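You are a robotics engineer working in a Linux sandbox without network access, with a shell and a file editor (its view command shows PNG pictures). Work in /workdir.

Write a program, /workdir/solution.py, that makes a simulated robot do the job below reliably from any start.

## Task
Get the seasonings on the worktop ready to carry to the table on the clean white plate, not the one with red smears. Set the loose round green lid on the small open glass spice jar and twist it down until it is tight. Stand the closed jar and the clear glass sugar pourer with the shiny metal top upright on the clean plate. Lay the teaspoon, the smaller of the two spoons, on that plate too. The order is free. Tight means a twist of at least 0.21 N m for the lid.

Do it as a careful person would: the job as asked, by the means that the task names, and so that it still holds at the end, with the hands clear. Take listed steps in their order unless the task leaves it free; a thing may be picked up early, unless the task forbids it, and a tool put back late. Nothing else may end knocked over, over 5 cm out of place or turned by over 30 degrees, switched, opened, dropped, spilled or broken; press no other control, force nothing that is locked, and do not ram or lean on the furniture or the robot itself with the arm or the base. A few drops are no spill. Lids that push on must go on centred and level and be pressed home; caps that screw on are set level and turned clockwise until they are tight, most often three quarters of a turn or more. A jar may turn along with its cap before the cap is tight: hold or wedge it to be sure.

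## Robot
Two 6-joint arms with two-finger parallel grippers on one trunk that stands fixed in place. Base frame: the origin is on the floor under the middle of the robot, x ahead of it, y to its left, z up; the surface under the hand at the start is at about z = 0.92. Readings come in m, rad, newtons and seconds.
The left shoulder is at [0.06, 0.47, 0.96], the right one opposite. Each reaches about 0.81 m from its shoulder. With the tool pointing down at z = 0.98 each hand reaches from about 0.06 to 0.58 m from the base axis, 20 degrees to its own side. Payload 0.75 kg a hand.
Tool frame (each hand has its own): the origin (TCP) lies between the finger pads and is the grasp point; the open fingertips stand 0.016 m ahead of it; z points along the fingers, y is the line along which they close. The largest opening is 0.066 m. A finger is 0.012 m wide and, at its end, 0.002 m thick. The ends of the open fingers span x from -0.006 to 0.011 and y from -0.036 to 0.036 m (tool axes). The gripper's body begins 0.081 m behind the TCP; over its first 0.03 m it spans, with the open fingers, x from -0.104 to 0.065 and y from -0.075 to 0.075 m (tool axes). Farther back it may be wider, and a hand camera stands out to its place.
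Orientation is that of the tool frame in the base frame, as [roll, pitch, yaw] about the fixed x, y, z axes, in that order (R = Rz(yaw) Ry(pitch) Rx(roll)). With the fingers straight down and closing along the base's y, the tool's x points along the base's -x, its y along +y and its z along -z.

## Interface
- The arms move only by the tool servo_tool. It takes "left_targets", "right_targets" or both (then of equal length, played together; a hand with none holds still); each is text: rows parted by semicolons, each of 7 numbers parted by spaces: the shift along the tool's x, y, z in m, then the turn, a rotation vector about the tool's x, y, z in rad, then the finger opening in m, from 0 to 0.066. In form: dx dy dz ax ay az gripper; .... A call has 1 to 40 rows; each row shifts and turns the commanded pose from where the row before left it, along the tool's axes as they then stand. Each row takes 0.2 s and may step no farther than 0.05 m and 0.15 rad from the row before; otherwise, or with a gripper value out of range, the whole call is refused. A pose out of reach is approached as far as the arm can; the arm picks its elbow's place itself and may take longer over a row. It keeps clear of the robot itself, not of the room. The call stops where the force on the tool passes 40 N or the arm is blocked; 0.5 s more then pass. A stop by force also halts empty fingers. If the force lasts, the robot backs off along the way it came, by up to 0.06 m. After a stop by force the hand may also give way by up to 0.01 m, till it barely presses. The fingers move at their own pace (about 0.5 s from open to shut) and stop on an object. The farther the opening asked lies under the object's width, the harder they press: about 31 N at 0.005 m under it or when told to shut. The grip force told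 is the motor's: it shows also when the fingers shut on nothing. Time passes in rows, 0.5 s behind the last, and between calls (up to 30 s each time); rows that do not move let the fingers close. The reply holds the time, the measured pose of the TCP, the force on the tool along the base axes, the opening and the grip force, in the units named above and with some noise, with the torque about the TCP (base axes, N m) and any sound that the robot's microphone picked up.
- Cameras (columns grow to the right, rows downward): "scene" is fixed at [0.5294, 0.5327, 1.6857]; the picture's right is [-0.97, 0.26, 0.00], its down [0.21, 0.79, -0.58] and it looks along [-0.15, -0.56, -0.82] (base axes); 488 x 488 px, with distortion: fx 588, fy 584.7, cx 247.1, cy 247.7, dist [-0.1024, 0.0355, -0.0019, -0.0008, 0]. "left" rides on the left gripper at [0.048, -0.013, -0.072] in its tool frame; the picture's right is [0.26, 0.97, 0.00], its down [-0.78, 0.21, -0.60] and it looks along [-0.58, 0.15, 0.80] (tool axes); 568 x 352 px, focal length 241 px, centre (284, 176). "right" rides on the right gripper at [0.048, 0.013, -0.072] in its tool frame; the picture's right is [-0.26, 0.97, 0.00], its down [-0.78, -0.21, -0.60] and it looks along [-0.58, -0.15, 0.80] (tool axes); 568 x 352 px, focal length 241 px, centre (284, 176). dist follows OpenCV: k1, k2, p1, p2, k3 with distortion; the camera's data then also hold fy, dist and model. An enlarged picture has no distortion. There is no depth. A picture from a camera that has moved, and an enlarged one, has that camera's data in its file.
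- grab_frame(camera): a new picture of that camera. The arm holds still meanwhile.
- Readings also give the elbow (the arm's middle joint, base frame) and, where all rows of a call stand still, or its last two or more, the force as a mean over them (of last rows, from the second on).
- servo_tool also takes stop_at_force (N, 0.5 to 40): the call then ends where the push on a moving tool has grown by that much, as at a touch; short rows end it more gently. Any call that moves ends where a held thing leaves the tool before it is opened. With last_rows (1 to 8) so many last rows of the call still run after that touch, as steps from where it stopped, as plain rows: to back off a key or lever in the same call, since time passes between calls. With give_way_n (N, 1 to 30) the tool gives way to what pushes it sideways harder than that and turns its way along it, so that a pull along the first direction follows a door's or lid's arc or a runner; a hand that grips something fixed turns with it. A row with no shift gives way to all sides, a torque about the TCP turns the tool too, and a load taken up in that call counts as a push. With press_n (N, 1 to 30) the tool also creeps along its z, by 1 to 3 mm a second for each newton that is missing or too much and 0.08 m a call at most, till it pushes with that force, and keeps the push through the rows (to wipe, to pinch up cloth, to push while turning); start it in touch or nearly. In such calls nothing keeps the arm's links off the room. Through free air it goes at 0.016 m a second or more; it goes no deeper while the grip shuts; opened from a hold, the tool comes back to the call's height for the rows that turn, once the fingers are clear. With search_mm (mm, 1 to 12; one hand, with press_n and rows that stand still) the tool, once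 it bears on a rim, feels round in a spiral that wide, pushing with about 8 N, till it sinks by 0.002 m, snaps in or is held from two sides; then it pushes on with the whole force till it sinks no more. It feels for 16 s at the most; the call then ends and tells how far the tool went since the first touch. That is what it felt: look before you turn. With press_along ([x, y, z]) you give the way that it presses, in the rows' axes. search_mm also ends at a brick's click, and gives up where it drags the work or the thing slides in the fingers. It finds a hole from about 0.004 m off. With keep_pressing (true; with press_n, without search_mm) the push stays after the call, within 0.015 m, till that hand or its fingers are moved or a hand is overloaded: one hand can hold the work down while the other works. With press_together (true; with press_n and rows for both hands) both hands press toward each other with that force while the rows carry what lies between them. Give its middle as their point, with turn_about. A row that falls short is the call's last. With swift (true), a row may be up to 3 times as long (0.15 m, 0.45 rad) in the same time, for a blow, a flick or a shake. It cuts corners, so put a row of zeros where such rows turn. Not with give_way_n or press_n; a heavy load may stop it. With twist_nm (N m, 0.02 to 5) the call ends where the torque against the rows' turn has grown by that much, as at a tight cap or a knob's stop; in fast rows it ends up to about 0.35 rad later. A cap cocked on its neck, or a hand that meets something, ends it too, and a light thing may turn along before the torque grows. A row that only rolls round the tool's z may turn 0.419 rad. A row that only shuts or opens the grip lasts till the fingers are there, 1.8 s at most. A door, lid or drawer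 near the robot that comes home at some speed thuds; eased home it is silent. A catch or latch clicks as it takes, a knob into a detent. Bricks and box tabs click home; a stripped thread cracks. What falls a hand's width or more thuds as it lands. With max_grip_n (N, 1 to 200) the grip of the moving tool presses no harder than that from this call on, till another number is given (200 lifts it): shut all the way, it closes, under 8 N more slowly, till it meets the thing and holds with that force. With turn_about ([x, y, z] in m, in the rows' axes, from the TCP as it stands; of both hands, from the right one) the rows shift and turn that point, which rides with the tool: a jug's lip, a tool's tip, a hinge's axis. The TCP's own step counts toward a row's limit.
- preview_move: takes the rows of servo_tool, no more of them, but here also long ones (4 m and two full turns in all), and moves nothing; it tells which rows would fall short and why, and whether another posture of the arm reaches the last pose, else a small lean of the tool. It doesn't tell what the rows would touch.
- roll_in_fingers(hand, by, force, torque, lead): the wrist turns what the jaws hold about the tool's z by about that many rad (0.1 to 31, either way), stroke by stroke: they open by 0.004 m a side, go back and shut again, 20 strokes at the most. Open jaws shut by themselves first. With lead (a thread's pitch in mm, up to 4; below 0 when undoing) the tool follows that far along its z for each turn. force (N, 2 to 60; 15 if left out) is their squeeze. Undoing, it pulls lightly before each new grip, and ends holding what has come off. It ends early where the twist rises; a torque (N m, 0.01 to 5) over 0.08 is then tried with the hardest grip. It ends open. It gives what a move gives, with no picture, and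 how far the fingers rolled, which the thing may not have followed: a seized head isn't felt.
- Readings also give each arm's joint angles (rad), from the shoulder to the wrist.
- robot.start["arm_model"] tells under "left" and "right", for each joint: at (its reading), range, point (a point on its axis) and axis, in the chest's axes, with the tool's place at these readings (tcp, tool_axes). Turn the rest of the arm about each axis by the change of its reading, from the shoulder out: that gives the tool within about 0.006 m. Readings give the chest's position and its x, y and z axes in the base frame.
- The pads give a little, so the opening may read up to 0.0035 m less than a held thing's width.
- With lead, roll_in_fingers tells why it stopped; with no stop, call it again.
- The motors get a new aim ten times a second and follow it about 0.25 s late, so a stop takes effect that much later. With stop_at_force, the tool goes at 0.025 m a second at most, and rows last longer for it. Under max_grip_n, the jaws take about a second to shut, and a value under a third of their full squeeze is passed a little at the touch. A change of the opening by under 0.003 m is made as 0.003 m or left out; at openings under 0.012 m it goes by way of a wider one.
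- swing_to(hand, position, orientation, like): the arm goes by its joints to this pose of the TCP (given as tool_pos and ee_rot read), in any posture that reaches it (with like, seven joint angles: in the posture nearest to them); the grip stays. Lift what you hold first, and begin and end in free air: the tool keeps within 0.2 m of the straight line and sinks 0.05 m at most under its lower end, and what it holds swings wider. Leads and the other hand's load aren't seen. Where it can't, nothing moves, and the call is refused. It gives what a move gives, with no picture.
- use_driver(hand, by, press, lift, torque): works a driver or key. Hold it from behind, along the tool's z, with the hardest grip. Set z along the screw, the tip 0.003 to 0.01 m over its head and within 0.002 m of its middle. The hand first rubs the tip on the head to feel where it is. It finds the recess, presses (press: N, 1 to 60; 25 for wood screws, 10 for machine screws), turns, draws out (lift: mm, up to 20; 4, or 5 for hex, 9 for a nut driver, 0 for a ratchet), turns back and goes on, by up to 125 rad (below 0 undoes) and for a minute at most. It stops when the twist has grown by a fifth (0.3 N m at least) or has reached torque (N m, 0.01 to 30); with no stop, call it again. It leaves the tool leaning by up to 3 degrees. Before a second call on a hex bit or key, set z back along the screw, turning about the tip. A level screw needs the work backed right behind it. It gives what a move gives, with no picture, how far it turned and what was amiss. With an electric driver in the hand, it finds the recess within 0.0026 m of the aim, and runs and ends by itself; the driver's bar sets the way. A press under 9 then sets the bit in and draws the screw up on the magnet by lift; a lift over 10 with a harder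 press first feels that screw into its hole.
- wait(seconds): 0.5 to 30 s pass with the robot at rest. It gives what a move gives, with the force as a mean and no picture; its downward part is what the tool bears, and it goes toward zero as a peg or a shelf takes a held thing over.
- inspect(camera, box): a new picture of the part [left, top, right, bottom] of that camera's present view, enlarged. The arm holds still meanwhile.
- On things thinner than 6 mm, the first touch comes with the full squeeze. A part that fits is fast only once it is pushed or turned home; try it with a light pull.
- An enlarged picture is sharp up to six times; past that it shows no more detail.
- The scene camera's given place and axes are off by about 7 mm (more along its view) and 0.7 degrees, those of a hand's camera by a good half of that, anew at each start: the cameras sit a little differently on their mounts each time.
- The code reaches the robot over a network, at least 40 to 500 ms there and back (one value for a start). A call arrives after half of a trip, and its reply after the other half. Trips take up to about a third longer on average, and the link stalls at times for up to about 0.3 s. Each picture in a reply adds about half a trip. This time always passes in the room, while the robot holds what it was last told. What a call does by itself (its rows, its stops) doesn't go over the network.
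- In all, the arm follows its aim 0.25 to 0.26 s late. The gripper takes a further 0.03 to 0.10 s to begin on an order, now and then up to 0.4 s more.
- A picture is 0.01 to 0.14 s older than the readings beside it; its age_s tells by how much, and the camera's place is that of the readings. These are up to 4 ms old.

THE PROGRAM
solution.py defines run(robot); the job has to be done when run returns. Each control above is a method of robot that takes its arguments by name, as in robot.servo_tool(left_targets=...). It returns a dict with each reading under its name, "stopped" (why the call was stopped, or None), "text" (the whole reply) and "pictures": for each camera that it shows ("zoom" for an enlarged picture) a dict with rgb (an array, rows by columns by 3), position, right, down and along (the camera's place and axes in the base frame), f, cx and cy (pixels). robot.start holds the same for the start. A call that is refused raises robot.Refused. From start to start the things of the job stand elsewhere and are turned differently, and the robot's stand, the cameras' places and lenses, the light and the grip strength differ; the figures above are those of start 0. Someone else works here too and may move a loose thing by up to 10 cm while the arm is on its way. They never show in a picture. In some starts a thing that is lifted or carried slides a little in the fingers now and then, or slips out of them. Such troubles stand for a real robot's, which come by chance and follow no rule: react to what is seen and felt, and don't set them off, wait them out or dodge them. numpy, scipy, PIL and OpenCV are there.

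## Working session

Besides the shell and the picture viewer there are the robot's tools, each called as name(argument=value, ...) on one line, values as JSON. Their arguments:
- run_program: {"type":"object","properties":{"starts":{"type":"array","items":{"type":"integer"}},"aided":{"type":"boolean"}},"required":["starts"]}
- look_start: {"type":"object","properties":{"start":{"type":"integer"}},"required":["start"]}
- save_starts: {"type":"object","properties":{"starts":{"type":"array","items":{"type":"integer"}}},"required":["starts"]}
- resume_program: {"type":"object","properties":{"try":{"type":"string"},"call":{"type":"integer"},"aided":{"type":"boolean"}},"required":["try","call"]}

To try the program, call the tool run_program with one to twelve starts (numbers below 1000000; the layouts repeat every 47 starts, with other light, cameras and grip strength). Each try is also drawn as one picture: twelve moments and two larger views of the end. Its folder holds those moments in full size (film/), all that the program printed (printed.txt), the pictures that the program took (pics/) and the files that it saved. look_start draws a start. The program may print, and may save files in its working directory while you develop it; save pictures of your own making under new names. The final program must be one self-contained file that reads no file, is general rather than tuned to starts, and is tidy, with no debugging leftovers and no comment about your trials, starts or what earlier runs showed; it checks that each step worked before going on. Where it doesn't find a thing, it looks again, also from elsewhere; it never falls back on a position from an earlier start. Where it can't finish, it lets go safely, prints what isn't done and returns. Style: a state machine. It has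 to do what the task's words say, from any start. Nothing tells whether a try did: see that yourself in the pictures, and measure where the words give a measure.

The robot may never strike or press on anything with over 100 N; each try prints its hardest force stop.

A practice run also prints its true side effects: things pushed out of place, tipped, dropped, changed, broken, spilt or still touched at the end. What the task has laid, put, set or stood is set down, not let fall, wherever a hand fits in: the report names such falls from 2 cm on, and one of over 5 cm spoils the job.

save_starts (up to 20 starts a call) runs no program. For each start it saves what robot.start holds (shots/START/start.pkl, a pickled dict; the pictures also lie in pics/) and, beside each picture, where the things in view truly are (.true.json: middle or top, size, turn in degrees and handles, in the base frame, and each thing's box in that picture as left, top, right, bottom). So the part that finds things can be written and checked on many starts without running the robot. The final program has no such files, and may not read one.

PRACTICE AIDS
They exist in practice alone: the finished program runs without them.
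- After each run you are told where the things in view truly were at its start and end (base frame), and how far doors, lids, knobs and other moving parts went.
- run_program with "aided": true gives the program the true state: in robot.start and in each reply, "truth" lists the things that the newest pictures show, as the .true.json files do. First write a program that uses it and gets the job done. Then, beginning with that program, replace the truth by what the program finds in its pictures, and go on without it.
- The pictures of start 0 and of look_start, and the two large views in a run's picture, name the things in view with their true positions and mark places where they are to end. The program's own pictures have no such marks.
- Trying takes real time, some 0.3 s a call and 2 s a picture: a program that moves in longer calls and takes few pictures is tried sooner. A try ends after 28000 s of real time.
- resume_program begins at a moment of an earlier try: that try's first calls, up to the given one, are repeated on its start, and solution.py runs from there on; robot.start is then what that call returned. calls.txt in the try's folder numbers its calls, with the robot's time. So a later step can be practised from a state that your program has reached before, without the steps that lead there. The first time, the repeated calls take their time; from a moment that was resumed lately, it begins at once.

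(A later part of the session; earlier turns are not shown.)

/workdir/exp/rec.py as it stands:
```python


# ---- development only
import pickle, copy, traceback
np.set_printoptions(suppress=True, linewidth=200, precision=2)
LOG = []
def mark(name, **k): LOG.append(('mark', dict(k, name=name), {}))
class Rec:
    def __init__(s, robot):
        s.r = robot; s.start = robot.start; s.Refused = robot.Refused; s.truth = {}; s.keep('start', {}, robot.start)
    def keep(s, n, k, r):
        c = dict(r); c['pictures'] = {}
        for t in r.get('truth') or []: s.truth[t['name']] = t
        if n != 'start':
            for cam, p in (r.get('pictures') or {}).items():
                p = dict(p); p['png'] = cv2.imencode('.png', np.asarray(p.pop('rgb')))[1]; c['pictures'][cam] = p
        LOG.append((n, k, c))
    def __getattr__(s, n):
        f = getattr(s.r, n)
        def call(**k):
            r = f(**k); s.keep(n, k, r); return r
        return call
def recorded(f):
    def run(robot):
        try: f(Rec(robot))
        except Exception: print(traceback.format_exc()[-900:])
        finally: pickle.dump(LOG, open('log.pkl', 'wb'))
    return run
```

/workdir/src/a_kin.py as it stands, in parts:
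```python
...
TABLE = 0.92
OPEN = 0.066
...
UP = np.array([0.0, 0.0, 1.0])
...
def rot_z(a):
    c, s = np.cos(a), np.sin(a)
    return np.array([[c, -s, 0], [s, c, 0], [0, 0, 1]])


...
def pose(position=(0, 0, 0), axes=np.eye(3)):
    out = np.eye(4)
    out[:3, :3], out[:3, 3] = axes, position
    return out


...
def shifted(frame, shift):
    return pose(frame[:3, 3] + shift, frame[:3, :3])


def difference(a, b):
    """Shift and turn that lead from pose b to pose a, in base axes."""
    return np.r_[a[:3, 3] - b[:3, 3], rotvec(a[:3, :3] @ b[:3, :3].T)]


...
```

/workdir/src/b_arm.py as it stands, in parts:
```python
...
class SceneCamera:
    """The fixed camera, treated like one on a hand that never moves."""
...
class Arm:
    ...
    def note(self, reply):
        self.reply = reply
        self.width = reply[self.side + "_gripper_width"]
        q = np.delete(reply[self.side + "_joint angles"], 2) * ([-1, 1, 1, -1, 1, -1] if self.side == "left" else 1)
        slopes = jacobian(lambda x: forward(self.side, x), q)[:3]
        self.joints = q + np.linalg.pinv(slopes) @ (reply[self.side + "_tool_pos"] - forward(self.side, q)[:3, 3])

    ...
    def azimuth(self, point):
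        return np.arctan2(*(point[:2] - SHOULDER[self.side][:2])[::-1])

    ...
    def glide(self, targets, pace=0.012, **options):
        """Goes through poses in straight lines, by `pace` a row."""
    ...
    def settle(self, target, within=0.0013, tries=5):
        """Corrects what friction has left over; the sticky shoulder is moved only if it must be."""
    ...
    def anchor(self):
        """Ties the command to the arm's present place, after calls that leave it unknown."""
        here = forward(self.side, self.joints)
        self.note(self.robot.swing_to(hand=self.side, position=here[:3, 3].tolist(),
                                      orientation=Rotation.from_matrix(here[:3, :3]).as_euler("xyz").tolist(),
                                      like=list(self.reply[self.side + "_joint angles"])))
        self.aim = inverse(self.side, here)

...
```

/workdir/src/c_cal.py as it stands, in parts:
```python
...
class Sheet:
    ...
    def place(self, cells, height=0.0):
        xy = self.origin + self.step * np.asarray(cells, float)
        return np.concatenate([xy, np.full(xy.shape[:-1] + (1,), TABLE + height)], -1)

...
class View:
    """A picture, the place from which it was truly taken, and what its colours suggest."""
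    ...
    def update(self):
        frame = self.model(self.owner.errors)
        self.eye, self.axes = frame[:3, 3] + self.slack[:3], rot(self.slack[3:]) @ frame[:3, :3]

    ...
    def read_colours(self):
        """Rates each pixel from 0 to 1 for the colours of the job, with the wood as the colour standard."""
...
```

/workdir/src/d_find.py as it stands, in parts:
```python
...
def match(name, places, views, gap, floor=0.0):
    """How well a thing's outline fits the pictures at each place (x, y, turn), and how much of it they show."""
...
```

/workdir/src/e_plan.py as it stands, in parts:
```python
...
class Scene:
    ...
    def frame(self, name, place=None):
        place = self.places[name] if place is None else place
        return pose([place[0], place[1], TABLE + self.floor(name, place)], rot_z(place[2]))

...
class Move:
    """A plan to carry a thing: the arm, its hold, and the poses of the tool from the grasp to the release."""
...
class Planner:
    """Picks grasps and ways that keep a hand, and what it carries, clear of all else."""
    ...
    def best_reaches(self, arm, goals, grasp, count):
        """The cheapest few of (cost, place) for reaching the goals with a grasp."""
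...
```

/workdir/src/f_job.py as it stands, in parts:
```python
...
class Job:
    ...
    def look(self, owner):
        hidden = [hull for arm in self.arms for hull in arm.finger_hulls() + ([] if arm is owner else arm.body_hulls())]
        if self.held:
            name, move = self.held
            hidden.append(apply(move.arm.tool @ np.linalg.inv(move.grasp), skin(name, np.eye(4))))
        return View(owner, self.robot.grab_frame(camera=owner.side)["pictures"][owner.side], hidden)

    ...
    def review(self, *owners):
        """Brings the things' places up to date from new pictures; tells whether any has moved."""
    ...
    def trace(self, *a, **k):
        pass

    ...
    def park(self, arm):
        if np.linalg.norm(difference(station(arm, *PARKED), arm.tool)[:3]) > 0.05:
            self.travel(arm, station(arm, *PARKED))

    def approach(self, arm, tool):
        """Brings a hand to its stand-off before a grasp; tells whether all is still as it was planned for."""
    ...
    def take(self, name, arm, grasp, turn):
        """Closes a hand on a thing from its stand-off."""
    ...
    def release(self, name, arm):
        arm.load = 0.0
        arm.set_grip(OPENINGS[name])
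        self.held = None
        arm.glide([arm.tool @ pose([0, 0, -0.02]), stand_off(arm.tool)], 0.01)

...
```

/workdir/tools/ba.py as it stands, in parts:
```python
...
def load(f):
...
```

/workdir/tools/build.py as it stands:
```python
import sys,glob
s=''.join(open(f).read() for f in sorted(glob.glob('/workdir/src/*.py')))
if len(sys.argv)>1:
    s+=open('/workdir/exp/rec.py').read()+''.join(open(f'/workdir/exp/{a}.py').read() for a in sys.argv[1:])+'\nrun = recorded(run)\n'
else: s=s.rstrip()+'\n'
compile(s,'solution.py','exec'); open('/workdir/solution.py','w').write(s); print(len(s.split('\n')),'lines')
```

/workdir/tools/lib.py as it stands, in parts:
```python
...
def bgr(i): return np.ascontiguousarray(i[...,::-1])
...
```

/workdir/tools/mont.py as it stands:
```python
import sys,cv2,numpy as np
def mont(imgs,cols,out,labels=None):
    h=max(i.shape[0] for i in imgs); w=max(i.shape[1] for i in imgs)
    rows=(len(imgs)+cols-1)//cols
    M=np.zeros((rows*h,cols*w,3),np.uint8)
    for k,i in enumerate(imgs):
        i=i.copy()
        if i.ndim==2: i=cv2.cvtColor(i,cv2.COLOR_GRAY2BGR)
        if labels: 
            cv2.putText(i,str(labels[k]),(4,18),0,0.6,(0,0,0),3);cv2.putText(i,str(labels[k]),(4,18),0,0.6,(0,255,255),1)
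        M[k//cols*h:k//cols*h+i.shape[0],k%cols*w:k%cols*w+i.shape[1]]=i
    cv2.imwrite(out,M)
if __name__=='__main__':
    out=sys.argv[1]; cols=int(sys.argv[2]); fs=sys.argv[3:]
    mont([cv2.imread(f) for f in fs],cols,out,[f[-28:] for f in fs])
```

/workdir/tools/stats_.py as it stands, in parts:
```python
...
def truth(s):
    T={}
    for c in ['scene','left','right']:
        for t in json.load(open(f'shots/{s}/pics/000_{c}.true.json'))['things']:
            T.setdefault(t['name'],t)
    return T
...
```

```bash
cd /workdir && (python3 tools/dry.py $(seq 3 2 39) > /tmp/d1.txt & python3 tools/dry.py $(seq 6 2 38) > /tmp/d2.txt; wait; cat /tmp/d1.txt /tmp/d2.txt | sed 's/ ([-0-9. ]*)//g; s/ [01]s//g')
cat > exp/dev.py <<'E'
import base64
def _trace(self, what, **k):
    if what == 'state':
        k['snap'] = pickle.dumps(dict(scene=copy.deepcopy(self.scene.__dict__), tight=self.tight, cam=dict(self.camera.__dict__),
            held=self.held and (self.held[0], self.held[1].arm.side, {n: v for n, v in self.held[1].__dict__.items() if n != 'arm'}),
            arms={a.side: {n: v for n, v in a.__dict__.items() if n not in ('robot', 'reply')} for a in self.arms}))
    k['truth'] = copy.deepcopy(self.robot.truth); k['tools'] = [a.tool for a in self.arms]
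    mark(what, **k)
Job.trace = _trace
_look = Job.look
def _logged_look(self, owner):
    v = _look(self, owner); LOG[-1][2]['view'] = dict(eye=v.eye, axes=v.axes, clear=np.packbits(v.clear > 0), wood=list(owner.wood), joints=v.joints); return v
Job.look = _logged_look
def restore(robot, snap):
    s = pickle.loads(base64.b64decode(snap)); j = Job(robot)
    j.scene.__dict__.update(s['scene']); j.tight = s['tight']; j.camera.__dict__.update(s['cam'])
    for a in j.arms: a.__dict__.update(s['arms'][a.side]); a.note(robot.start)
    if s['held']:
        m = Move(0); m.__dict__.update(s['held'][2]); m.arm = j.left if s['held'][1] == 'left' else j.right; j.held = (s['held'][0], m)
    return j
E
cat > exp/e6.py <<'E'
def take_lid(self):
    R, sc = self.right, self.scene
    pl = Planner(sc, 'lid'); cost, place = pl.best_reaches(R, [(sc.places['lid'], 0.0)], CAP_HOLD, 1)[0]
    if not self.approach(R, sc.frame('lid', place) @ CAP_HOLD): return 'take_lid'
    self.take('lid', R, CAP_HOLD, place[2])
    self.held = ('lid', Move(0, R, CAP_HOLD))
    return 'carry_lid'
def carry_lid(self):
    R, sc = self.right, self.scene; jar = sc.places['jar']
    top = pose([jar[0], jar[1], TABLE + 0.1], rot_z(R.azimuth(jar) - 0.8)) @ CAP_HOLD
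    up = shifted(R.tool, 0.12 * UP)
    up[:2, 3] += 0.3 * (jar[:2] - up[:2, 3])
    R.glide([up, shifted(top, 0.02 * UP)], 0.012); self.left.note(R.reply)
    self.look(R); self.look(self.left)
    R.glide([shifted(top, 0.005 * UP)], 0.004); R.settle(shifted(top, 0.005 * UP))
    self.trace('over', miss=difference(R.tool, shifted(top, 0.005 * UP)))
    self.look(R); self.look(self.left); self.look(self.camera)
    return 'seat_lid'
def seat_lid(self):
    R = self.right; z = "0 0 0 0 0 0 0"
    r = self.robot.servo_tool(right_targets="; ".join([z] * 5), press_n=10, search_mm=4); R.note(r); self.trace('seat', text=r['text'])
    self.look(R); self.look(self.left)
    r = self.robot.roll_in_fingers(hand='right', by=12, force=15, torque=0.3, lead=2); R.note(r); self.trace('roll', text=r['text'])
    self.look(R); self.look(self.left)
    R.grip = OPEN; R.anchor(); self.held = None
    R.glide([shifted(R.tool, 0.03 * UP)], 0.008); self.look(R); self.park(R)
    self.release('jar', self.left); self.tight = True; del self.scene.places['lid']
    self.review(self.left)
    return 'choose'
Job.take_lid, Job.carry_lid, Job.seat_lid = take_lid, carry_lid, seat_lid
E
python3 tools/build.py dev e6
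```

```text
3 spoon:X(0s) | spo:r 4.6 p0.3 | spo:l 0.7 p0.3 | jar:r 1.5 p0.8 | cap 0.7 | jar:l 2.7 p1.0 | pou:l 2.7 p1.1 | OK
5 spo:r 2.6 p0.5 | jar:r 1.0 p0.8 | cap 0.4 | jar:r 2.3 p0.8 | pou:r 2.1 p0.8 | OK
7 spo:l 3.0 p0.5 | jar:r 1.4 p0.8 | cap 0.6 | jar:l 2.4 p0.9 | pou:r 2.5 p1.1 | OK
9 spo:l 0.5 p0.0 | jar:r 1.0 p0.8 | cap 0.4 | jar:l 2.2 p0.8 | pou:l 2.0 p0.8 | OK
11 spo:l 1.3 p0.3 | jar:r 1.0 p0.8 | cap 0.4 | jar:l 2.4 p0.9 | pou:l 2.1 p0.8 | OK
13 spoon:X(0s) | spo:r 2.5 p0.0 | spo:l 0.7 p0.0 | jar:r 1.6 p0.5 | cap 0.4 | jar:l 2.4 p0.9 | pou:r 2.4 p1.1 | OK
15 spo:l 1.0 p0.3 | jar:r 0.9 p0.8 | cap 0.3 | jar:l 2.4 p0.9 | pou:r 2.4 p1.1 | OK
17 spoon:X(0s) | spo:r 2.3 p0.0 | spo:l 0.4 p0.0 | jar:r 1.1 p0.8 | cap 0.3 | jar:l 2.4 p0.9 | pou:r 2.4 p1.1 | OK
19 spoon:X(0s) | spo:r 4.4 p0.3 | spo:l 1.2 p0.3 | jar:r 1.6 p0.8 | cap 0.6 | jar:l 2.4 p0.8 | pou:l 1.9 p0.8 | OK
21 spo:l 1.2 p0.3 | jar:r 0.8 p0.8 | cap 0.3 | jar:l 2.4 p0.9 | pou:r 2.3 p1.0 | OK
23 spoon:X(0s) | spo:r 2.3 p0.0 | spo:l 0.6 p0.0 | jar:r 1.7 p0.5 | cap 0.3 | jar:l 2.2 p0.8 | pou:l 2.0 p0.8 | OK
25 spo:l 3.0 p0.7 | jar:r 1.0 p0.8 | cap 0.4 | jar:l 2.7 p0.9 | pou:l 2.0 p0.8 | OK
27 spo:l 1.0 p0.3 | jar:r 1.3 p0.8 | cap 0.5 | jar:l 2.2 p0.8 | pou:l 2.0 p0.8 | OK
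29 spo:l 0.7 p0.3 | jar:r 1.2 p0.8 | cap 0.5 | jar:l 2.4 p0.8 | pou:l 2.6 p1.0 | OK
31 spo:l 0.9 p0.3 | jar:r 1.0 p0.8 | cap 0.4 | jar:l 2.5 p0.9 | pou:l 2.4 p1.0 | OK
33 spoon:X(0s) | spo:r 1.8 p0.0 | spo:l 0.5 p0.0 | jar:r 1.0 p0.8 | cap 0.3 | jar:l 2.4 p0.9 | pou:l 2.9 p1.1 | OK
35 spo:l 0.9 p0.3 | jar:r 1.7 p0.8 | cap 0.5 | jar:l 2.3 p0.8 | pou:l 1.9 p0.8 | OK
37 spoon:X(0s) | spo:r 2.8 p0.3 | spo:l 0.6 p0.0 | jar:r 1.3 p0.8 | cap 0.5 | jar:l 2.3 p0.8 | pou:l 2.2 p1.0 | OK
39 spo:r 1.2 p0.5 | jar:r 1.0 p0.8 | cap 0.4 | jar:r 2.4 p0.8 | pou:r 2.2 p1.0 | OK
6 spoon:X(0s) | spo:r 2.3 p0.0 | spo:l 0.4 p0.0 | jar:r 1.1 p0.8 | cap 0.3 | jar:l 2.4 p0.9 | pou:l 2.0 p0.8 | OK
there is no free way for the spoon
8 spoon:X(0s) | spoon:X(0s)
10 spo:l 0.9 p0.3 | jar:r 1.6 p0.5 | cap 0.3 | jar:l 2.4 p0.9 | pou:r 2.5 p1.1 | OK
12 spoon:X(0s) | spo:r 5.1 p0.3 | spo:l 0.9 p0.3 | jar:r 1.9 p0.8 | cap 0.4 | jar:l 2.3 p0.9 | pou:r 2.4 p1.1 | OK
14 spo:l 1.5 p0.5 | jar:r 0.9 p0.8 | cap 0.3 | jar:l 2.5 p0.9 | pou:l 2.3 p1.0 | OK
16 spoon:X(0s) | spo:r 1.8 p0.0 | spo:l 0.7 p0.0 | jar:r 1.4 p0.8 | cap 0.3 | jar:l 2.4 p0.9 | pou:l 2.3 p1.0 | OK
18 spo:l 1.0 p0.3 | jar:r 1.4 p0.8 | cap 0.3 | jar:l 2.3 p0.8 | pou:l 2.4 p1.0 | OK
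20 spo:r 1.1 p0.5 | jar:r 1.0 p0.8 | cap 0.4 | jar:r 2.3 p0.8 | pou:r 2.0 p0.8 | OK
22 spo:l 1.4 p0.5 | jar:r 0.9 p0.8 | cap 0.3 | jar:l 2.5 p0.8 | pou:l 1.9 p0.8 | OK
24 spoon:X(0s) | spo:r 2.3 p0.0 | spo:l 0.7 p0.0 | jar:r 1.1 p0.8 | cap 0.4 | jar:l 2.3 p0.8 | pou:l 2.6 p1.0 | OK
there is no free way for the pourer
26 spo:l 0.9 p0.3 | jar:r 1.8 p0.5 | cap 0.3 | jar:l 2.4 p0.9 | pourer:X(0s) | pourer:X(0s)
28 spo:r 5.0 p0.7 | jar:r 0.8 p0.8 | cap 0.3 | jar:r 2.2 p0.8 | pou:r 2.2 p0.8 | OK
there is no free way for the jar
30 spoon:X(0s) | spo:r 2.3 p0.0 | spo:l 0.4 p0.0 | jar:X(0s) | jar:X(0s)
32 spo:l 0.7 p0.3 | jar:r 1.2 p0.8 | cap 0.5 | jar:l 2.2 p0.8 | pou:l 2.0 p0.8 | OK
34 spoon:X(0s) | spo:r 4.1 p0.0 | spo:l 0.9 p0.3 | jar:r 1.3 p0.8 | cap 0.5 | jar:l 2.3 p0.8 | pou:l 3.2 p1.1 | OK
36 spo:l 1.6 p0.5 | jar:r 1.0 p0.8 | cap 0.3 | jar:l 2.3 p0.8 | pou:l 2.1 p0.8 | OK
38 spo:l 0.6 p0.0 | jar:r 1.4 p0.8 | cap 0.4 | jar:l 2.2 p0.8 | pou:l 2.0 p0.8 | OK
1306 lines
```

run_program(starts=[0,21], aided=true)

```text
start 0: the program ran to its end; ended at 190 s after 84 calls; force stops 0; side effects: none; picture: runs/008_start0/film.png
truly, at the start (base frame, m): teaspoon middle [0.31, 0.016, 0.927], turned -63.0 degrees; side plate middle [0.361, 0.231, 0.93], turned -5.0 degrees; spice jar middle [0.455, -0.022, 0.97], turned 91.0 degrees; sugar pourer middle [0.57, 0.005, 0.987], turned 37.0 degrees; lid middle [0.43, -0.25, 0.929], turned -90.0 degrees; coffee tin lid middle [0.605, -0.145, 0.988], turned -90.0 degrees; dishwasher tablet middle [0.547, -0.242, 0.931], turned -86.0 degrees; ground coffee tin middle [0.605, -0.145, 0.955], turned -90.0 degrees; tumbler middle [0.555, 0.295, 0.966], turned -90.0 degrees; dishwasher tablet middle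 [0.546, -0.283, 0.931], turned -96.0 degrees; mug middle [0.598, 0.175, 0.967], turned 155.0 degrees; tablet dish middle [0.565, -0.28, 0.934], turned -90.0 degrees; dishwasher tablet middle [0.585, -0.26, 0.931], turned -82.0 degrees; dishwasher tablet middle [0.582, -0.312, 0.931], turned -102.0 degrees
truly, at the end (base frame, m): teaspoon middle [0.315, 0.222, 0.938], turned 101.0 degrees; side plate middle [0.361, 0.231, 0.93], turned -5.0 degrees; spice jar middle [0.455, -0.022, 0.97], turned 91.0 degrees; sugar pourer middle [0.57, 0.005, 0.987], turned 37.0 degrees; coffee tin lid middle [0.605, -0.145, 0.988], turned -90.0 degrees; ground coffee tin middle [0.605, -0.145, 0.955], turned -90.0 degrees; spoon middle [0.35, 0.55, 0.929], turned -90.0 degrees; lid middle [0.43, -0.25, 0.929], turned -90.0 degrees; dishwasher tablet middle [0.547, -0.242, 0.931], turned -86.0 degrees; dishwasher tablet middle [0.546, -0.283, 0.931], turned -96.0 degrees; dishwasher tablet middle [0.585, -0.26, 0.931], turned -82.0 degrees; kettle switch middle [0.693, -0.143, 0.958], turned to 0.0 degrees (shut 0.0, open 14.0); mug middle [0.598, 0.175, 0.967], turned 155.0 degrees; tablet dish middle [0.565, -0.28, 0.934], turned -90.0 degrees; kitchen scale tare button middle [0.699, 0.08, 0.939], slid to -0.0 (shut 0.0, open 0.002); dishwasher tablet middle [0.582, -0.312, 0.931], turned -102.0 degrees
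truly, parts that move: kitchen scale tare button slides from 0 (shut) to 2 (open) mm: -0 at the start, -0 to -0 on the way, -0 at the end; kettle lid turns from 0 (shut) to 82 (open) degrees: -0 at the start, -0 to -0 on the way, -0 at the end; kettle switch turns from 0 (shut) to 14 (open) degrees: 0 at the start, 0 to 0 on the way, 0 at the end; top drawer slides from 0 (shut) to 585 (open) mm: 0 at the start, 0 to 0 on the way, 0 at the end; left hot plate heat dial turns from 210 (shut) to 0 (open) degrees: 210 at the start, 210 to 210 on the way, 210 at the end

start 21: the program ran to its end; ended at 305 s after 131 calls; force stops 0; side effects: spice jar is still touched; spice jar/cap is still touched; picture: runs/008_start21/film.png
truly, at the start (base frame, m): teaspoon middle [0.314, -0.07, 0.927], turned -24.0 degrees; side plate middle [0.322, 0.167, 0.93], turned -2.0 degrees; spice jar middle [0.451, -0.088, 0.97], turned 45.0 degrees; sugar pourer middle [0.593, -0.029, 0.987], turned -57.0 degrees; lid middle [0.43, -0.25, 0.929], turned -90.0 degrees; coffee tin lid middle [0.605, -0.145, 0.988], turned -90.0 degrees; dishwasher tablet middle [0.547, -0.242, 0.931], turned -86.0 degrees; dishwasher tablet middle [0.546, -0.283, 0.931], turned -96.0 degrees; ground coffee tin middle [0.605, -0.145, 0.955], turned -90.0 degrees; mug middle [0.598, 0.175, 0.967], turned 155.0 degrees; tumbler middle [0.555, 0.295, 0.966], turned -90.0 degrees; tablet dish middle [0.565, -0.28, 0.934], turned -90.0 degrees; dishwasher tablet middle [0.585, -0.26, 0.931], turned -82.0 degrees; dishwasher tablet middle [0.582, -0.312, 0.931], turned -102.0 degrees
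truly, at the end (base frame, m): teaspoon middle [0.273, 0.159, 0.938], turned 101.0 degrees; side plate middle [0.322, 0.167, 0.93], turned -2.0 degrees; spice jar middle [0.439, -0.123, 0.97], turned 44.0 degrees; sugar pourer middle [0.593, -0.029, 0.987], turned -57.0 degrees; lid middle [0.438, -0.123, 1.018], turned 23.0 degrees; coffee tin lid middle [0.605, -0.145, 0.988], turned -90.0 degrees; dishwasher tablet middle [0.547, -0.242, 0.931], turned -86.0 degrees; ground coffee tin middle [0.605, -0.145, 0.955], turned -90.0 degrees; dishwasher tablet middle [0.546, -0.283, 0.931], turned -96.0 degrees; dishwasher tablet middle [0.585, -0.26, 0.931], turned -82.0 degrees; tablet dish middle [0.565, -0.28, 0.934], turned -90.0 degrees; dishwasher tablet middle [0.582, -0.312, 0.931], turned -102.0 degrees; kettle switch middle [0.693, -0.143, 0.958], turned to 0.0 degrees (shut 0.0, open 14.0); kitchen scale tare button middle [0.699, 0.08, 0.939], slid to -0.0 (shut 0.0, open 0.002); mug middle [0.598, 0.175, 0.967], turned 155.0 degrees; left hot plate heat dial middle [0.643, -0.39, 0.963], turned to 210.0 degrees (shut 210.0, open 0.0)
truly, parts that move: kitchen scale tare button slides from 0 (shut) to 2 (open) mm: -0 at the start, -0 to -0 on the way, -0 at the end; kettle lid turns from 0 (shut) to 82 (open) degrees: -0 at the start, -0 to -0 on the way, -0 at the end; kettle switch turns from 0 (shut) to 14 (open) degrees: 0 at the start, 0 to 0 on the way, 0 at the end; top drawer slides from 0 (shut) to 585 (open) mm: 0 at the start, 0 to 0 on the way, 0 at the end; left hot plate heat dial turns from 210 (shut) to 0 (open) degrees: 210 at the start, 210 to 210 on the way, 210 at the end
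ion.py", line 282, in anchor
    self.note(self.robot.swing_to(hand=self.side, position=here[:3, 3].tolist(),
              ~~~~~~~~~~~~~~~~~~~^^^^^^^^^^^^^^^^^^^^^^^^^^^^^^^^^^^^^^^^^^^^^^^
                                  orientation=Rotation.from_matrix(here[:3, :3]).as_euler("xyz").tolist(),
                                  ^^^^^^^^^^^^^^^^^^^^^^^^^^^^^^^^^^^^^^^^^^^^^^^^^^^^^^^^^^^^^^^^^^^^^^^^
                                  like=list(self.reply[self.side + "_joint angles"])))
                                  ^^^^^^^^^^^^^^^^^^^^^^^^^^^^^^^^^^^^^^^^^^^^^^^^^^^
  File "solution.py", line 1246, in call
    r = f(**k); s.keep(n, k, r); return r
    return self._answer()
           ~~~~~~~~~~~~^^
Refused: it found no way there; nothing moved
```

```bash
cd /workdir && cat > tools/tr.py <<'E'
"""prints the trace of a run"""
import pickle,sys,numpy as np,re
np.set_printoptions(suppress=True,linewidth=200,precision=1)
NAMES={'lid':'lid','jar':'spice jar','pourer':'sugar pourer','spoon':'teaspoon','plate':'side plate'}
def short(t): return ' | '.join(l for l in t.split('\n') if not re.match(r'(left|right)_(tool_pos|ee_rot|joint|elbow|gripper|torque|contact)|chest|clock',l))
def show(d,verbose=False,lo=0,hi=9999):
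    L=pickle.load(open(d+'/log.pkl','rb')); n=0; clock=0; rv=[]
    for name,k,r in L[1:]:
        if name!='mark':
            n+=1; clock=r.get('clock',clock)
            if lo<=n<=hi and 'text' in r and name not in('grab_frame','inspect') and short(r['text']).strip(): print(n,name,'>>',short(r['text'])[:420])
            continue
        w=k['name']
        if not lo<=n<=hi: continue
        if w=='review':
            if verbose or k['score']<0.4 or np.linalg.norm(k['shift'][:2])>0.003: rv.append('%s %.2f/%.1f %s'%(k['thing'][:3],k['score'],k['seen'],(k['shift'][:2]*1e3).round(0).astype(int)))
            continue
        if rv: print('     rv:',', '.join(rv)); rv=[]
        if w in('found','seat','roll'): continue
        o=[]
        for a,v in k.items():
            if a in('name','snap','truth','tools','text'): continue
            if a=='miss': v=np.r_[v[:3]*1e3,np.degrees(v[3:])]
            if a=='grasp' and v is not None: v='p%.2f'%np.arccos(-v[2,2])
            if a=='goal' and v is not None: v=str((v*[1e3,1e3,57.3]).round(0))
            if a=='width': v=round(v*1e3,1)
            if isinstance(v,float): v=round(v,3)
            o.append(str(v) if a in('thing','state','arm','grasp') else f'{a}={v}')
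        t=k['truth'].get(NAMES.get(k.get('thing')))
        if t and verbose: o.append('T%s tilt %s'%(t['centre'],t['tilt']))
        if not(w=='state' and k['state']=='choose' and not verbose): print(n,'%.0fs'%clock,w,' '.join(o))
    if rv: print('     rv:',', '.join(rv))
if __name__=='__main__':
    a=sys.argv[1:]; v='-v' in a; a=[x for x in a if x!='-v']
    show(a[0],v,*map(int,a[1:]))
E
python3 tools/tr.py runs/008_start21 -v; python3 tools/tr.py runs/008_start0 -v 45; wc -l solution.py src/*
```

```text
0 0s state survey
2 servo_tool >> left joints allow a turn about the tool's z of: [2.967, -2.967]
4 servo_tool >> right joints allow a turn about the tool's z of: [2.967, -2.967]
6 servo_tool >> left joints allow a turn about the tool's z of: [3.665, -2.443]
8 servo_tool >> left joints allow a turn about the tool's z of: [4.538, -1.396]
10 servo_tool >> left joints allow a turn about the tool's z of: [3.665, -2.443]
12 servo_tool >> left joints allow a turn about the tool's z of: [2.967, -2.967]
14 servo_tool >> left joints allow a turn about the tool's z of: [2.618, -3.316]
16 servo_tool >> left joints allow a turn about the tool's z of: [3.142, -2.793]
18 servo_tool >> left joints allow a turn about the tool's z of: [2.443, -3.665]
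20 servo_tool >> left joints allow a turn about the tool's z of: [1.745, -4.189]
22 servo_tool >> left joints allow a turn about the tool's z of: [2.967, -2.967]
24 servo_tool >> left joints allow a turn about the tool's z of: [2.967, -2.967]
25 servo_tool >> right joints allow a turn about the tool's z of: [2.443, -3.665]
27 servo_tool >> right joints allow a turn about the tool's z of: [1.396, -4.538]
29 servo_tool >> right joints allow a turn about the tool's z of: [2.443, -3.665]
31 servo_tool >> right joints allow a turn about the tool's z of: [2.967, -2.967]
33 servo_tool >> right joints allow a turn about the tool's z of: [3.316, -2.618]
35 servo_tool >> right joints allow a turn about the tool's z of: [2.793, -3.142]
37 servo_tool >> right joints allow a turn about the tool's z of: [3.665, -2.443]
39 servo_tool >> right joints allow a turn about the tool's z of: [4.189, -1.745]
41 servo_tool >> right joints allow a turn about the tool's z of: [2.967, -2.967]
43 servo_tool >> right joints allow a turn about the tool's z of: [2.967, -2.967]
43 88s surveyed share=1.0
43 88s state choose
43 88s state lay_spoon
43 88s plan spoon cost=1.364 left goal=[274. 159. 101.] p0.25 T[0.314, -0.07, 0.927] tilt 0
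44 servo_tool >> left joints allow a turn about the tool's z of: [3.665, -2.269]
47 servo_tool >> left joints allow a turn about the tool's z of: [3.665, -2.269]
50 servo_tool >> left joints allow a turn about the tool's z of: [3.665, -2.269]
51 servo_tool >> left joints allow a turn about the tool's z of: [3.665, -2.269]
52 servo_tool >> left joints allow a turn about the tool's z of: [3.665, -2.269]
53 servo_tool >> left joints allow a turn about the tool's z of: [3.665, -2.269]
54 servo_tool >> left joints allow a turn about the tool's z of: [3.665, -2.269]
     rv: pla 0.80/0.5 [ 1 -1], jar 0.48/0.8 [1 0], pou 0.52/0.5 [1 0], spo 0.76/0.8 [1 0], pla 0.70/0.3 [0 0], jar 0.52/1.4 [2 1], pou 0.46/0.6 [3 0], spo 0.84/2.0 [0 0]
54 132s at grasp spoon miss=[-0.2  0.9  0.9  0.2 -0.1  0.1] T[0.314, -0.07, 0.927] tilt 0
55 servo_tool >> left_mean force: [-5.02, 12.58, 0.26] | right_mean force: [2.19, -0.96, 0.98] | left joints allow a turn about the tool's z of: [3.665, -2.269]
55 133s shut spoon width=5.1 miss=[-0.3  0.8  0.7  0.2 -0.1 -0.1] T[0.314, -0.069, 0.927] tilt 1
56 servo_tool >> left joints allow a turn about the tool's z of: [5.76, -0.175]
56 142s carried spoon width=5.1 miss=[ 0.5 -0.3  0.1 -0.3 -0.3 -0.4] T[0.274, 0.159, 0.963] tilt 3
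     rv: pla 0.40/0.2 [ 0 -2]
58 142s missing plate T[0.322, 0.167, 0.93] tilt 0
59 servo_tool >> left joints allow a turn about the tool's z of: [5.76, -0.175]
60 servo_tool >> left joints allow a turn about the tool's z of: [5.76, -0.175]
61 servo_tool >> left joints allow a turn about the tool's z of: [5.76, -0.175]
     rv: jar 0.39/0.2 [-3  5], pou 0.37/0.2 [-3 -1]
61 148s down spoon width=5.1 miss=[ 0.  -0.1 -0.9 -0.4  0.   0. ] T[0.273, 0.159, 0.938] tilt 3
62 servo_tool >> left_mean force: [0.79, -0.74, 5.49] | right_mean force: [1.39, -0.97, 1.79] | left joints allow a turn about the tool's z of: [5.76, -0.175]
63 servo_tool >> left joints allow a turn about the tool's z of: [5.76, -0.175]
     rv: pla 0.37/0.4 [-1 -1]
65 152s missing plate T[0.322, 0.167, 0.93] tilt 0
     rv: jar 0.39/0.2 [0 0], pou 0.36/0.2 [0 0], spo 0.04/1.5 [1 1]
65 152s missing spoon T[0.273, 0.159, 0.938] tilt 3
65 152s state choose
65 152s state ready_jar
65 152s plan jar cost=0.857 right goal=[ 431. -125.   43.] p0.75 T[0.451, -0.088, 0.97] tilt 0
66 servo_tool >> left joints allow a turn about the tool's z of: [5.76, -0.349]
67 servo_tool >> left joints allow a turn about the tool's z of: [2.967, -2.967]
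68 servo_tool >> right joints allow a turn about the tool's z of: [2.967, -3.142]
     rv: pla 0.65/0.3 [0 0], jar 0.27/0.4 [-4 -4]
70 169s missing jar T[0.451, -0.088, 0.97] tilt 0
71 servo_tool >> right joints allow a turn about the tool's z of: [2.967, -3.142]
     rv: pou 0.58/0.7 [ 0 -1], spo 0.35/0.2 [-1  1], pla 0.68/0.4 [0 0], jar 0.57/2.0 [-2 -6], pou 0.34/0.6 [ 4 -1], spo 0.36/0.2 [ 0 -1]
73 172s state choose
73 172s state ready_jar
73 172s plan jar cost=0.851 right goal=[ 431. -125.   43.] p0.75 T[0.451, -0.088, 0.97] tilt 0
74 servo_tool >> right joints allow a turn about the tool's z of: [2.967, -3.142]
75 servo_tool >> right joints allow a turn about the tool's z of: [2.967, -3.142]
     rv: pla 0.63/0.3 [-1  0], jar 0.19/0.3 [-4  6]
77 176s missing jar T[0.451, -0.088, 0.97] tilt 0
78 servo_tool >> right joints allow a turn about the tool's z of: [2.967, -3.142]
81 servo_tool >> right joints allow a turn about the tool's z of: [2.967, -3.142]
82 servo_tool >> right joints allow a turn about the tool's z of: [2.967, -3.142]
     rv: pou 0.57/0.7 [-2  1], spo 0.35/0.2 [0 0], pla 0.66/0.4 [0 0], jar 0.56/2.0 [-4 -3], pou 0.42/0.6 [-1 -3], spo 0.35/0.2 [0 0]
82 184s at grasp jar miss=[-0.3 -0.1  0.7  0.1 -0.1  0.2] T[0.451, -0.088, 0.97] tilt 0
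83 servo_tool >> left_mean force: [3.8, 0.93, 2.13] | right_mean force: [-11.85, -11.66, 0.07] | right joints allow a turn about the tool's z of: [2.967, -3.142]
83 186s shut jar width=42.2 miss=[ 0.7  0.9  0.5  0.2 -0.2  0.2] T[0.451, -0.087, 0.97] tilt 0
84 servo_tool >> right joints allow a turn about the tool's z of: [2.967, -3.142]
84 188s carried jar width=42.2 miss=[ 1.   1.   0.  -0.2 -0.3  0.4] T[0.438, -0.12, 0.985] tilt 0
87 servo_tool >> right joints allow a turn about the tool's z of: [2.967, -3.142]
88 servo_tool >> right joints allow a turn about the tool's z of: [2.967, -3.142]
     rv: pla 0.63/0.3 [0 0], pou 0.36/0.2 [0 3], spo 0.36/0.2 [0 0]
88 193s down jar width=42.2 miss=[ 1.5  0.3  0.5  0.4 -0.6  0.2] T[0.438, -0.121, 0.97] tilt 0
89 servo_tool >> left_mean force: [2.62, 0.68, 1.75] | right_mean force: [3.71, 2.67, 7.02] | right joints allow a turn about the tool's z of: [2.967, -3.142]
90 servo_tool >> right joints allow a turn about the tool's z of: [2.967, -3.142]
     rv: pla 0.64/0.3 [0 0], jar 0.59/2.0 [5 3], pou 0.25/0.4 [ 2 -4], spo 0.35/0.2 [0 0]
92 196s state choose
92 196s state ready_jar
92 196s state steady_jar
93 servo_tool >> right joints allow a turn about the tool's z of: [2.967, -3.142]
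94 servo_tool >> right joints allow a turn about the tool's z of: [2.967, -3.142]
95 servo_tool >> left joints allow a turn about the tool's z of: [3.665, -3.665]
98 servo_tool >> left joints allow a turn about the tool's z of: [2.967, -2.967]
     rv: spo 0.35/0.2 [0 0], jar 0.37/2.8 [ 1 -1], pou 0.04/0.9 [-7  7]
100 215s missing pourer T[0.593, -0.029, 0.987] tilt 0
101 servo_tool >> left joints allow a turn about the tool's z of: [2.967, -2.967]
102 servo_tool >> left joints allow a turn about the tool's z of: [2.967, -2.967]
102 220s at grasp jar miss=[-1.  -0.  -0.5  0.6  0.4 -0.3] T[0.439, -0.121, 0.97] tilt 0
103 servo_tool >> left_mean force: [-10.27, 14.88, 2.77] | right_mean force: [4.21, -1.21, 2.3] | left joints allow a turn about the tool's z of: [2.967, -2.967]
103 222s shut jar width=41.4 miss=[0.2 0.2 0.  0.5 0.3 0.1] T[0.436, -0.122, 0.97] tilt 2
103 222s state take_lid
104 servo_tool >> right joints allow a turn about the tool's z of: [4.887, -1.047]
     rv: lid 0.87/0.9 [0 1], pou 0.28/0.4 [-8  7]
106 230s state take_lid
107 servo_tool >> right joints allow a turn about the tool's z of: [4.887, -1.047]
110 servo_tool >> right joints allow a turn about the tool's z of: [4.887, -1.047]
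     rv: lid 0.86/0.9 [0 0], pou 0.43/0.5 [-1  0], lid 0.92/2.2 [0 0], pou 0.27/0.2 [1 1]
112 235s missing pourer T[0.593, -0.029, 0.987] tilt 0
113 servo_tool >> right joints allow a turn about the tool's z of: [4.887, -1.047]
113 239s at grasp lid miss=[ 0.9  0.3  0.4 -0.  -0.7  0.2] T[0.43, -0.25, 0.929] tilt 0
114 servo_tool >> left_mean force: [-3.22, 4.26, 2.97] | right_mean force: [-2.64, -0.93, 2.95] | right joints allow a turn about the tool's z of: [4.887, -1.047]
114 241s shut lid width=37.4 miss=[-0.4 -0.5 -2.2 -0.  -0.1  0.1] T[0.43, -0.25, 0.929] tilt 0
114 241s state carry_lid
115 servo_tool >> right joints allow a turn about the tool's z of: [2.793, -3.316]
116 servo_tool >> right joints allow a turn about the tool's z of: [2.094, -3.84]
119 servo_tool >> right joints allow a turn about the tool's z of: [2.094, -3.84]
120 servo_tool >> right joints allow a turn about the tool's z of: [2.094, -3.84]
121 servo_tool >> right joints allow a turn about the tool's z of: [2.094, -3.84]
121 259s over miss=[-1.  -0.3 -0.2 -0.   0.2 -0.1]
124 259s state seat_lid
125 servo_tool >> left_mean force: [-0.23, 0.72, 2.49] | right_mean force: [8.15, 8.72, 16.03] | right joints allow a turn about the tool's z of: [2.094, -3.84] | the right tool went since the first touch: [0.0022, -0.0014, -0.0105] | stopped in row 5 (right hand): it sank and bears again, or is held from two sides; the commanded pose is now the measured one
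128 roll_in_fingers >> fingers rolled: 1.798 | strokes: 5 | stopped: the arm has no room for the strokes
47 servo_tool >> left joints allow a turn about the tool's z of: [2.967, -2.967]
50 servo_tool >> left joints allow a turn about the tool's z of: [2.967, -2.967]
51 servo_tool >> left joints allow a turn about the tool's z of: [2.967, -2.967]
     rv: pla 0.82/0.7 [ 0 -1], lid 0.74/0.6 [1 1], jar 0.49/1.1 [0 0], pou 0.40/0.4 [ 1 -1], spo 0.78/1.2 [1 0], pla 0.75/0.5 [0 0], lid 0.78/0.7 [0 0], jar 0.55/0.9 [0 2], pou 0.35/0.4 [0 0], spo 0.81/2.0 [0 1]
51 131s at grasp spoon miss=[ 0.7 -0.2  1.1 -0.3 -0.1  0.1] T[0.31, 0.016, 0.927] tilt 0
52 servo_tool >> left_mean force: [-0.21, 0.36, 5.41] | right_mean force: [2.23, -0.5, 1.31] | left joints allow a turn about the tool's z of: [2.967, -2.967]
52 132s shut spoon width=5.0 miss=[ 1.1  0.1  0.6 -0.2 -0.2  0. ] T[0.311, 0.017, 0.927] tilt 0
53 servo_tool >> left joints allow a turn about the tool's z of: [5.411, -0.698]
54 servo_tool >> left joints allow a turn about the tool's z of: [5.585, -0.349]
54 144s carried spoon width=5.0 miss=[-0.2 -1.2 -0.1 -0.2 -0.2 -0.2] T[0.314, 0.221, 0.962] tilt 1
57 servo_tool >> left joints allow a turn about the tool's z of: [5.585, -0.349]
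58 servo_tool >> left joints allow a turn about the tool's z of: [5.585, -0.349]
     rv: pla 0.61/0.4 [-1 -1], lid 0.68/0.3 [0 1], jar 0.48/0.5 [0 2], pou 0.41/0.4 [0 0]
58 149s down spoon width=5.0 miss=[-0.2  0.5 -0.6 -0.2 -0.4 -0.2] T[0.314, 0.222, 0.938] tilt 2
59 servo_tool >> left_mean force: [1.73, -1.48, 7.18] | right_mean force: [1.8, -0.16, 0.55] | left joints allow a turn about the tool's z of: [5.585, -0.349]
60 servo_tool >> left joints allow a turn about the tool's z of: [5.585, -0.349]
     rv: pla 0.62/0.6 [0 0], lid 0.66/0.3 [0 1], jar 0.49/0.5 [0 0], pou 0.41/0.4 [0 0], spo 0.45/1.6 [ 2 -2]
62 153s state choose
62 153s state ready_jar
62 153s plan jar cost=0.916 right goal=[ 410. -100.   47.] p0.75 T[0.455, -0.022, 0.97] tilt 0
63 servo_tool >> left joints allow a turn about the tool's z of: [5.585, -0.349]
64 servo_tool >> left joints allow a turn about the tool's z of: [2.967, -2.967]
65 servo_tool >> right joints allow a turn about the tool's z of: [2.967, -2.967]
68 servo_tool >> right joints allow a turn about the tool's z of: [2.967, -2.967]
     rv: pla 0.77/0.6 [1 1], jar 0.37/0.7 [-1  0], pou 0.59/1.0 [ 0 -2], spo 0.39/0.5 [0 2], pla 0.76/0.6 [0 0], jar 0.39/2.3 [-9 -2], pou 0.44/1.0 [-2 -3], spo 0.39/0.5 [0 0]
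70 173s state choose
70 173s state ready_jar
70 173s plan jar cost=0.908 right goal=[ 410. -100.   47.] p0.75 T[0.455, -0.022, 0.97] tilt 0
71 servo_tool >> right joints allow a turn about the tool's z of: [2.967, -2.967]
72 servo_tool >> right joints allow a turn about the tool's z of: [2.967, -2.967]
     rv: pla 0.77/0.6 [0 0], jar 0.32/0.6 [10  2], pou 0.59/1.0 [2 3], spo 0.39/0.5 [0 0]
74 178s state choose
74 178s state ready_jar
74 178s plan jar cost=0.915 right goal=[ 410. -100.   47.] p0.75 T[0.455, -0.022, 0.97] tilt 0
75 servo_tool >> right joints allow a turn about the tool's z of: [2.967, -2.967]
78 servo_tool >> right joints allow a turn about the tool's z of: [2.967, -2.967]
     rv: pla 0.77/0.7 [0 0], jar 0.35/0.7 [0 0], pou 0.60/1.0 [0 0], spo 0.38/0.5 [0 0], pla 0.75/0.7 [0 0], jar 0.55/2.3 [-7 -6], pou 0.46/1.0 [-2 -2], spo 0.38/0.5 [0 0]
80 184s state choose
80 184s state ready_jar
80 184s plan jar cost=0.906 right goal=[ 410. -100.   47.] p0.75 T[0.455, -0.022, 0.97] tilt 0
81 servo_tool >> right joints allow a turn about the tool's z of: [2.967, -2.967]
82 servo_tool >> right joints allow a turn about the tool's z of: [2.967, -2.967]
     rv: pla 0.77/0.6 [0 0], jar 0.38/0.5 [6 6], pou 0.58/1.0 [1 2], spo 0.38/0.5 [0 0]
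84 188s state choose
84 188s state ready_jar
  1305 solution.py
   105 src/a_kin.py
   192 src/b_arm.py
   239 src/c_cal.py
   106 src/d_find.py
   327 src/e_plan.py
   256 src/f_job.py
  2530 total
```

View /workdir/runs/008_start21/film.png

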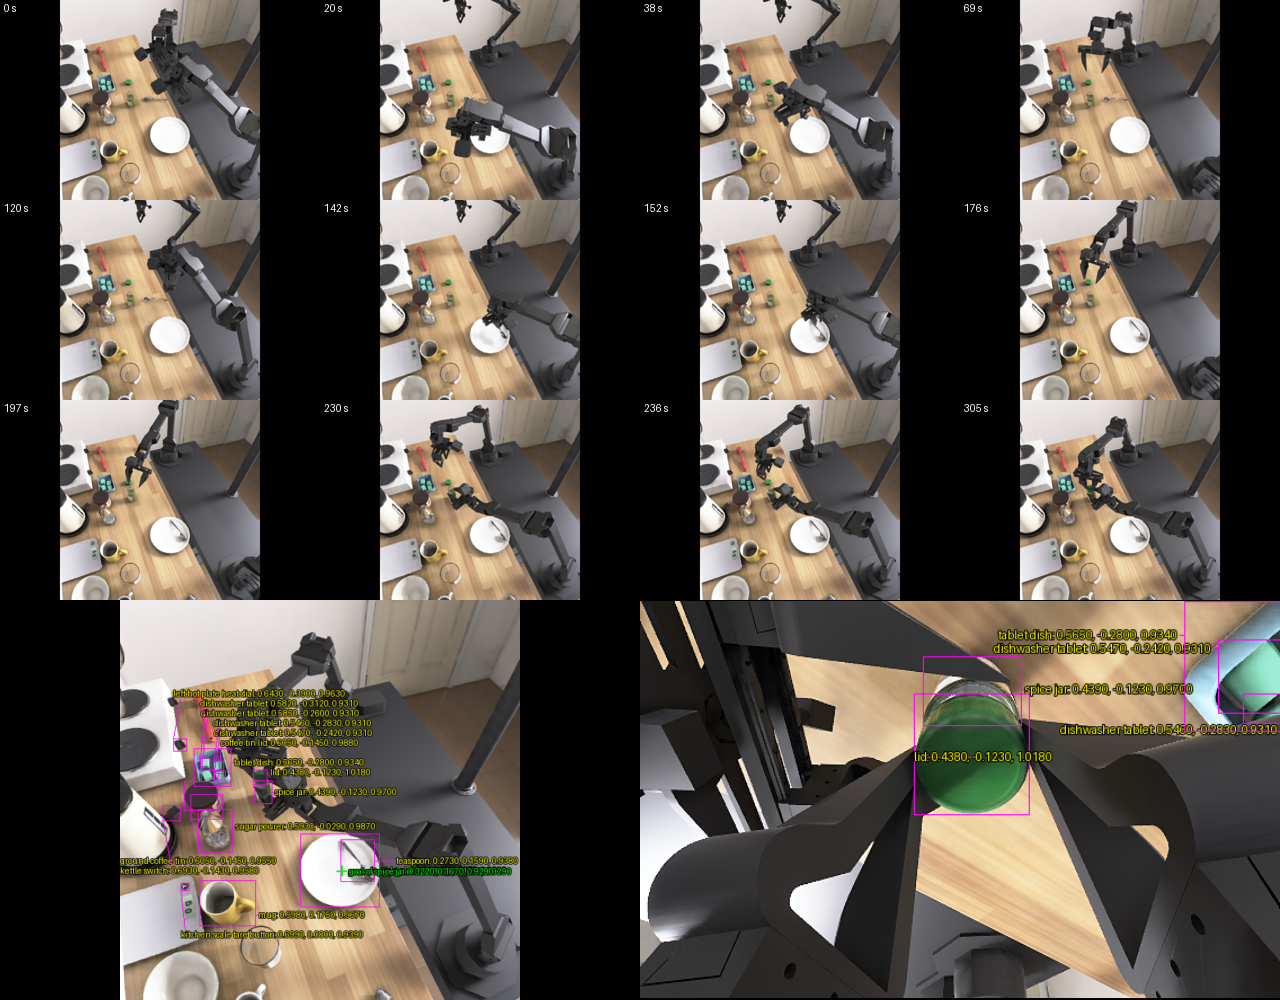

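```bash
cd /workdir && sed -i "s/|chest|clock'/|chest|clock|(left|right)_mean force|(left|right) joints allow'/" tools/tr.py && cat >> tools/lib.py <<'E'
def run_views(d,lo=0,hi=9999):
    """call number -> View as the program had it, with .truth (name->dict) as known then"""
    L=pickle.load(open(d+'/log.pkl','rb')); n=0; out={}; truth={}; ci=0
    for name,k,r in L:
        if name=='mark': continue
        for t in r.get('truth') or []: truth[t['name']]=t
        if name=='start': continue
        n+=1
        if 'view' in r and lo<=n<=hi:
            p=list(r['pictures'].values())[0]; p['rgb']=cv2.imdecode(p['png'],1); o=SceneCamera(); o.wood=list(r['view']['wood']); o.side=k['camera']
            v=View(o,p); v.eye,v.axes=r['view']['eye'],r['view']['axes']; v.clear=np.unpackbits(r['view']['clear'])[:v.clear.size].reshape(v.clear.shape).astype(np.float32)
            o.wood=list(r['view']['wood']); v.read_colours(); v.truth={a:truth[b] for a,b in NAMES.items() if b in truth}; v.side=k['camera']; v.call=n; out[n]=v
    return out
def marks(d,name=None):
    L=pickle.load(open(d+'/log.pkl','rb')); n=0; out=[]
    for a,k,r in L[1:]:
        if a!='mark': n+=1
        elif name in(None,k['name']): out.append(dict(k,call=n))
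    return out
def frame_offset(d):
    """calibrated minus true xy, from the survey's lid and plate"""
    F={m['thing']:m for m in marks(d,'found')}
    return np.r_[np.mean([F[k]['found'][0][1][:2]-F[k]['truth'][NAMES[k]]['centre'][:2] for k in('lid','jar','plate')],0),0]
def shade(v): return (bgr(v.rgb)*(0.6+0.4*v.clear[...,None])).astype(np.uint8)
E
python3 - <<'E'
exec(open('/workdir/tools/lib.py').read())
V=run_views('/workdir/runs/008_start21',60); print([(k,v.side) for k,v in V.items()])
ks=[65,70,73,92,100,118,122,123,127]
mont([shade(V[k]) for k in ks],3,'/workdir/view/a.png',ks)
E
```

```text
[(64, 'scene'), (65, 'left'), (69, 'scene'), (70, 'right'), (72, 'scene'), (73, 'right'), (76, 'scene'), (77, 'right'), (79, 'scene'), (80, 'right'), (85, 'scene'), (86, 'right'), (91, 'scene'), (92, 'right'), (96, 'scene'), (97, 'left'), (99, 'scene'), (100, 'left'), (105, 'scene'), (106, 'right'), (108, 'scene'), (109, 'right'), (111, 'scene'), (112, 'right'), (117, 'right'), (118, 'left'), (122, 'right'), (123, 'left'), (124, 'scene'), (126, 'right'), (127, 'left'), (129, 'right'), (130, 'left')]
```

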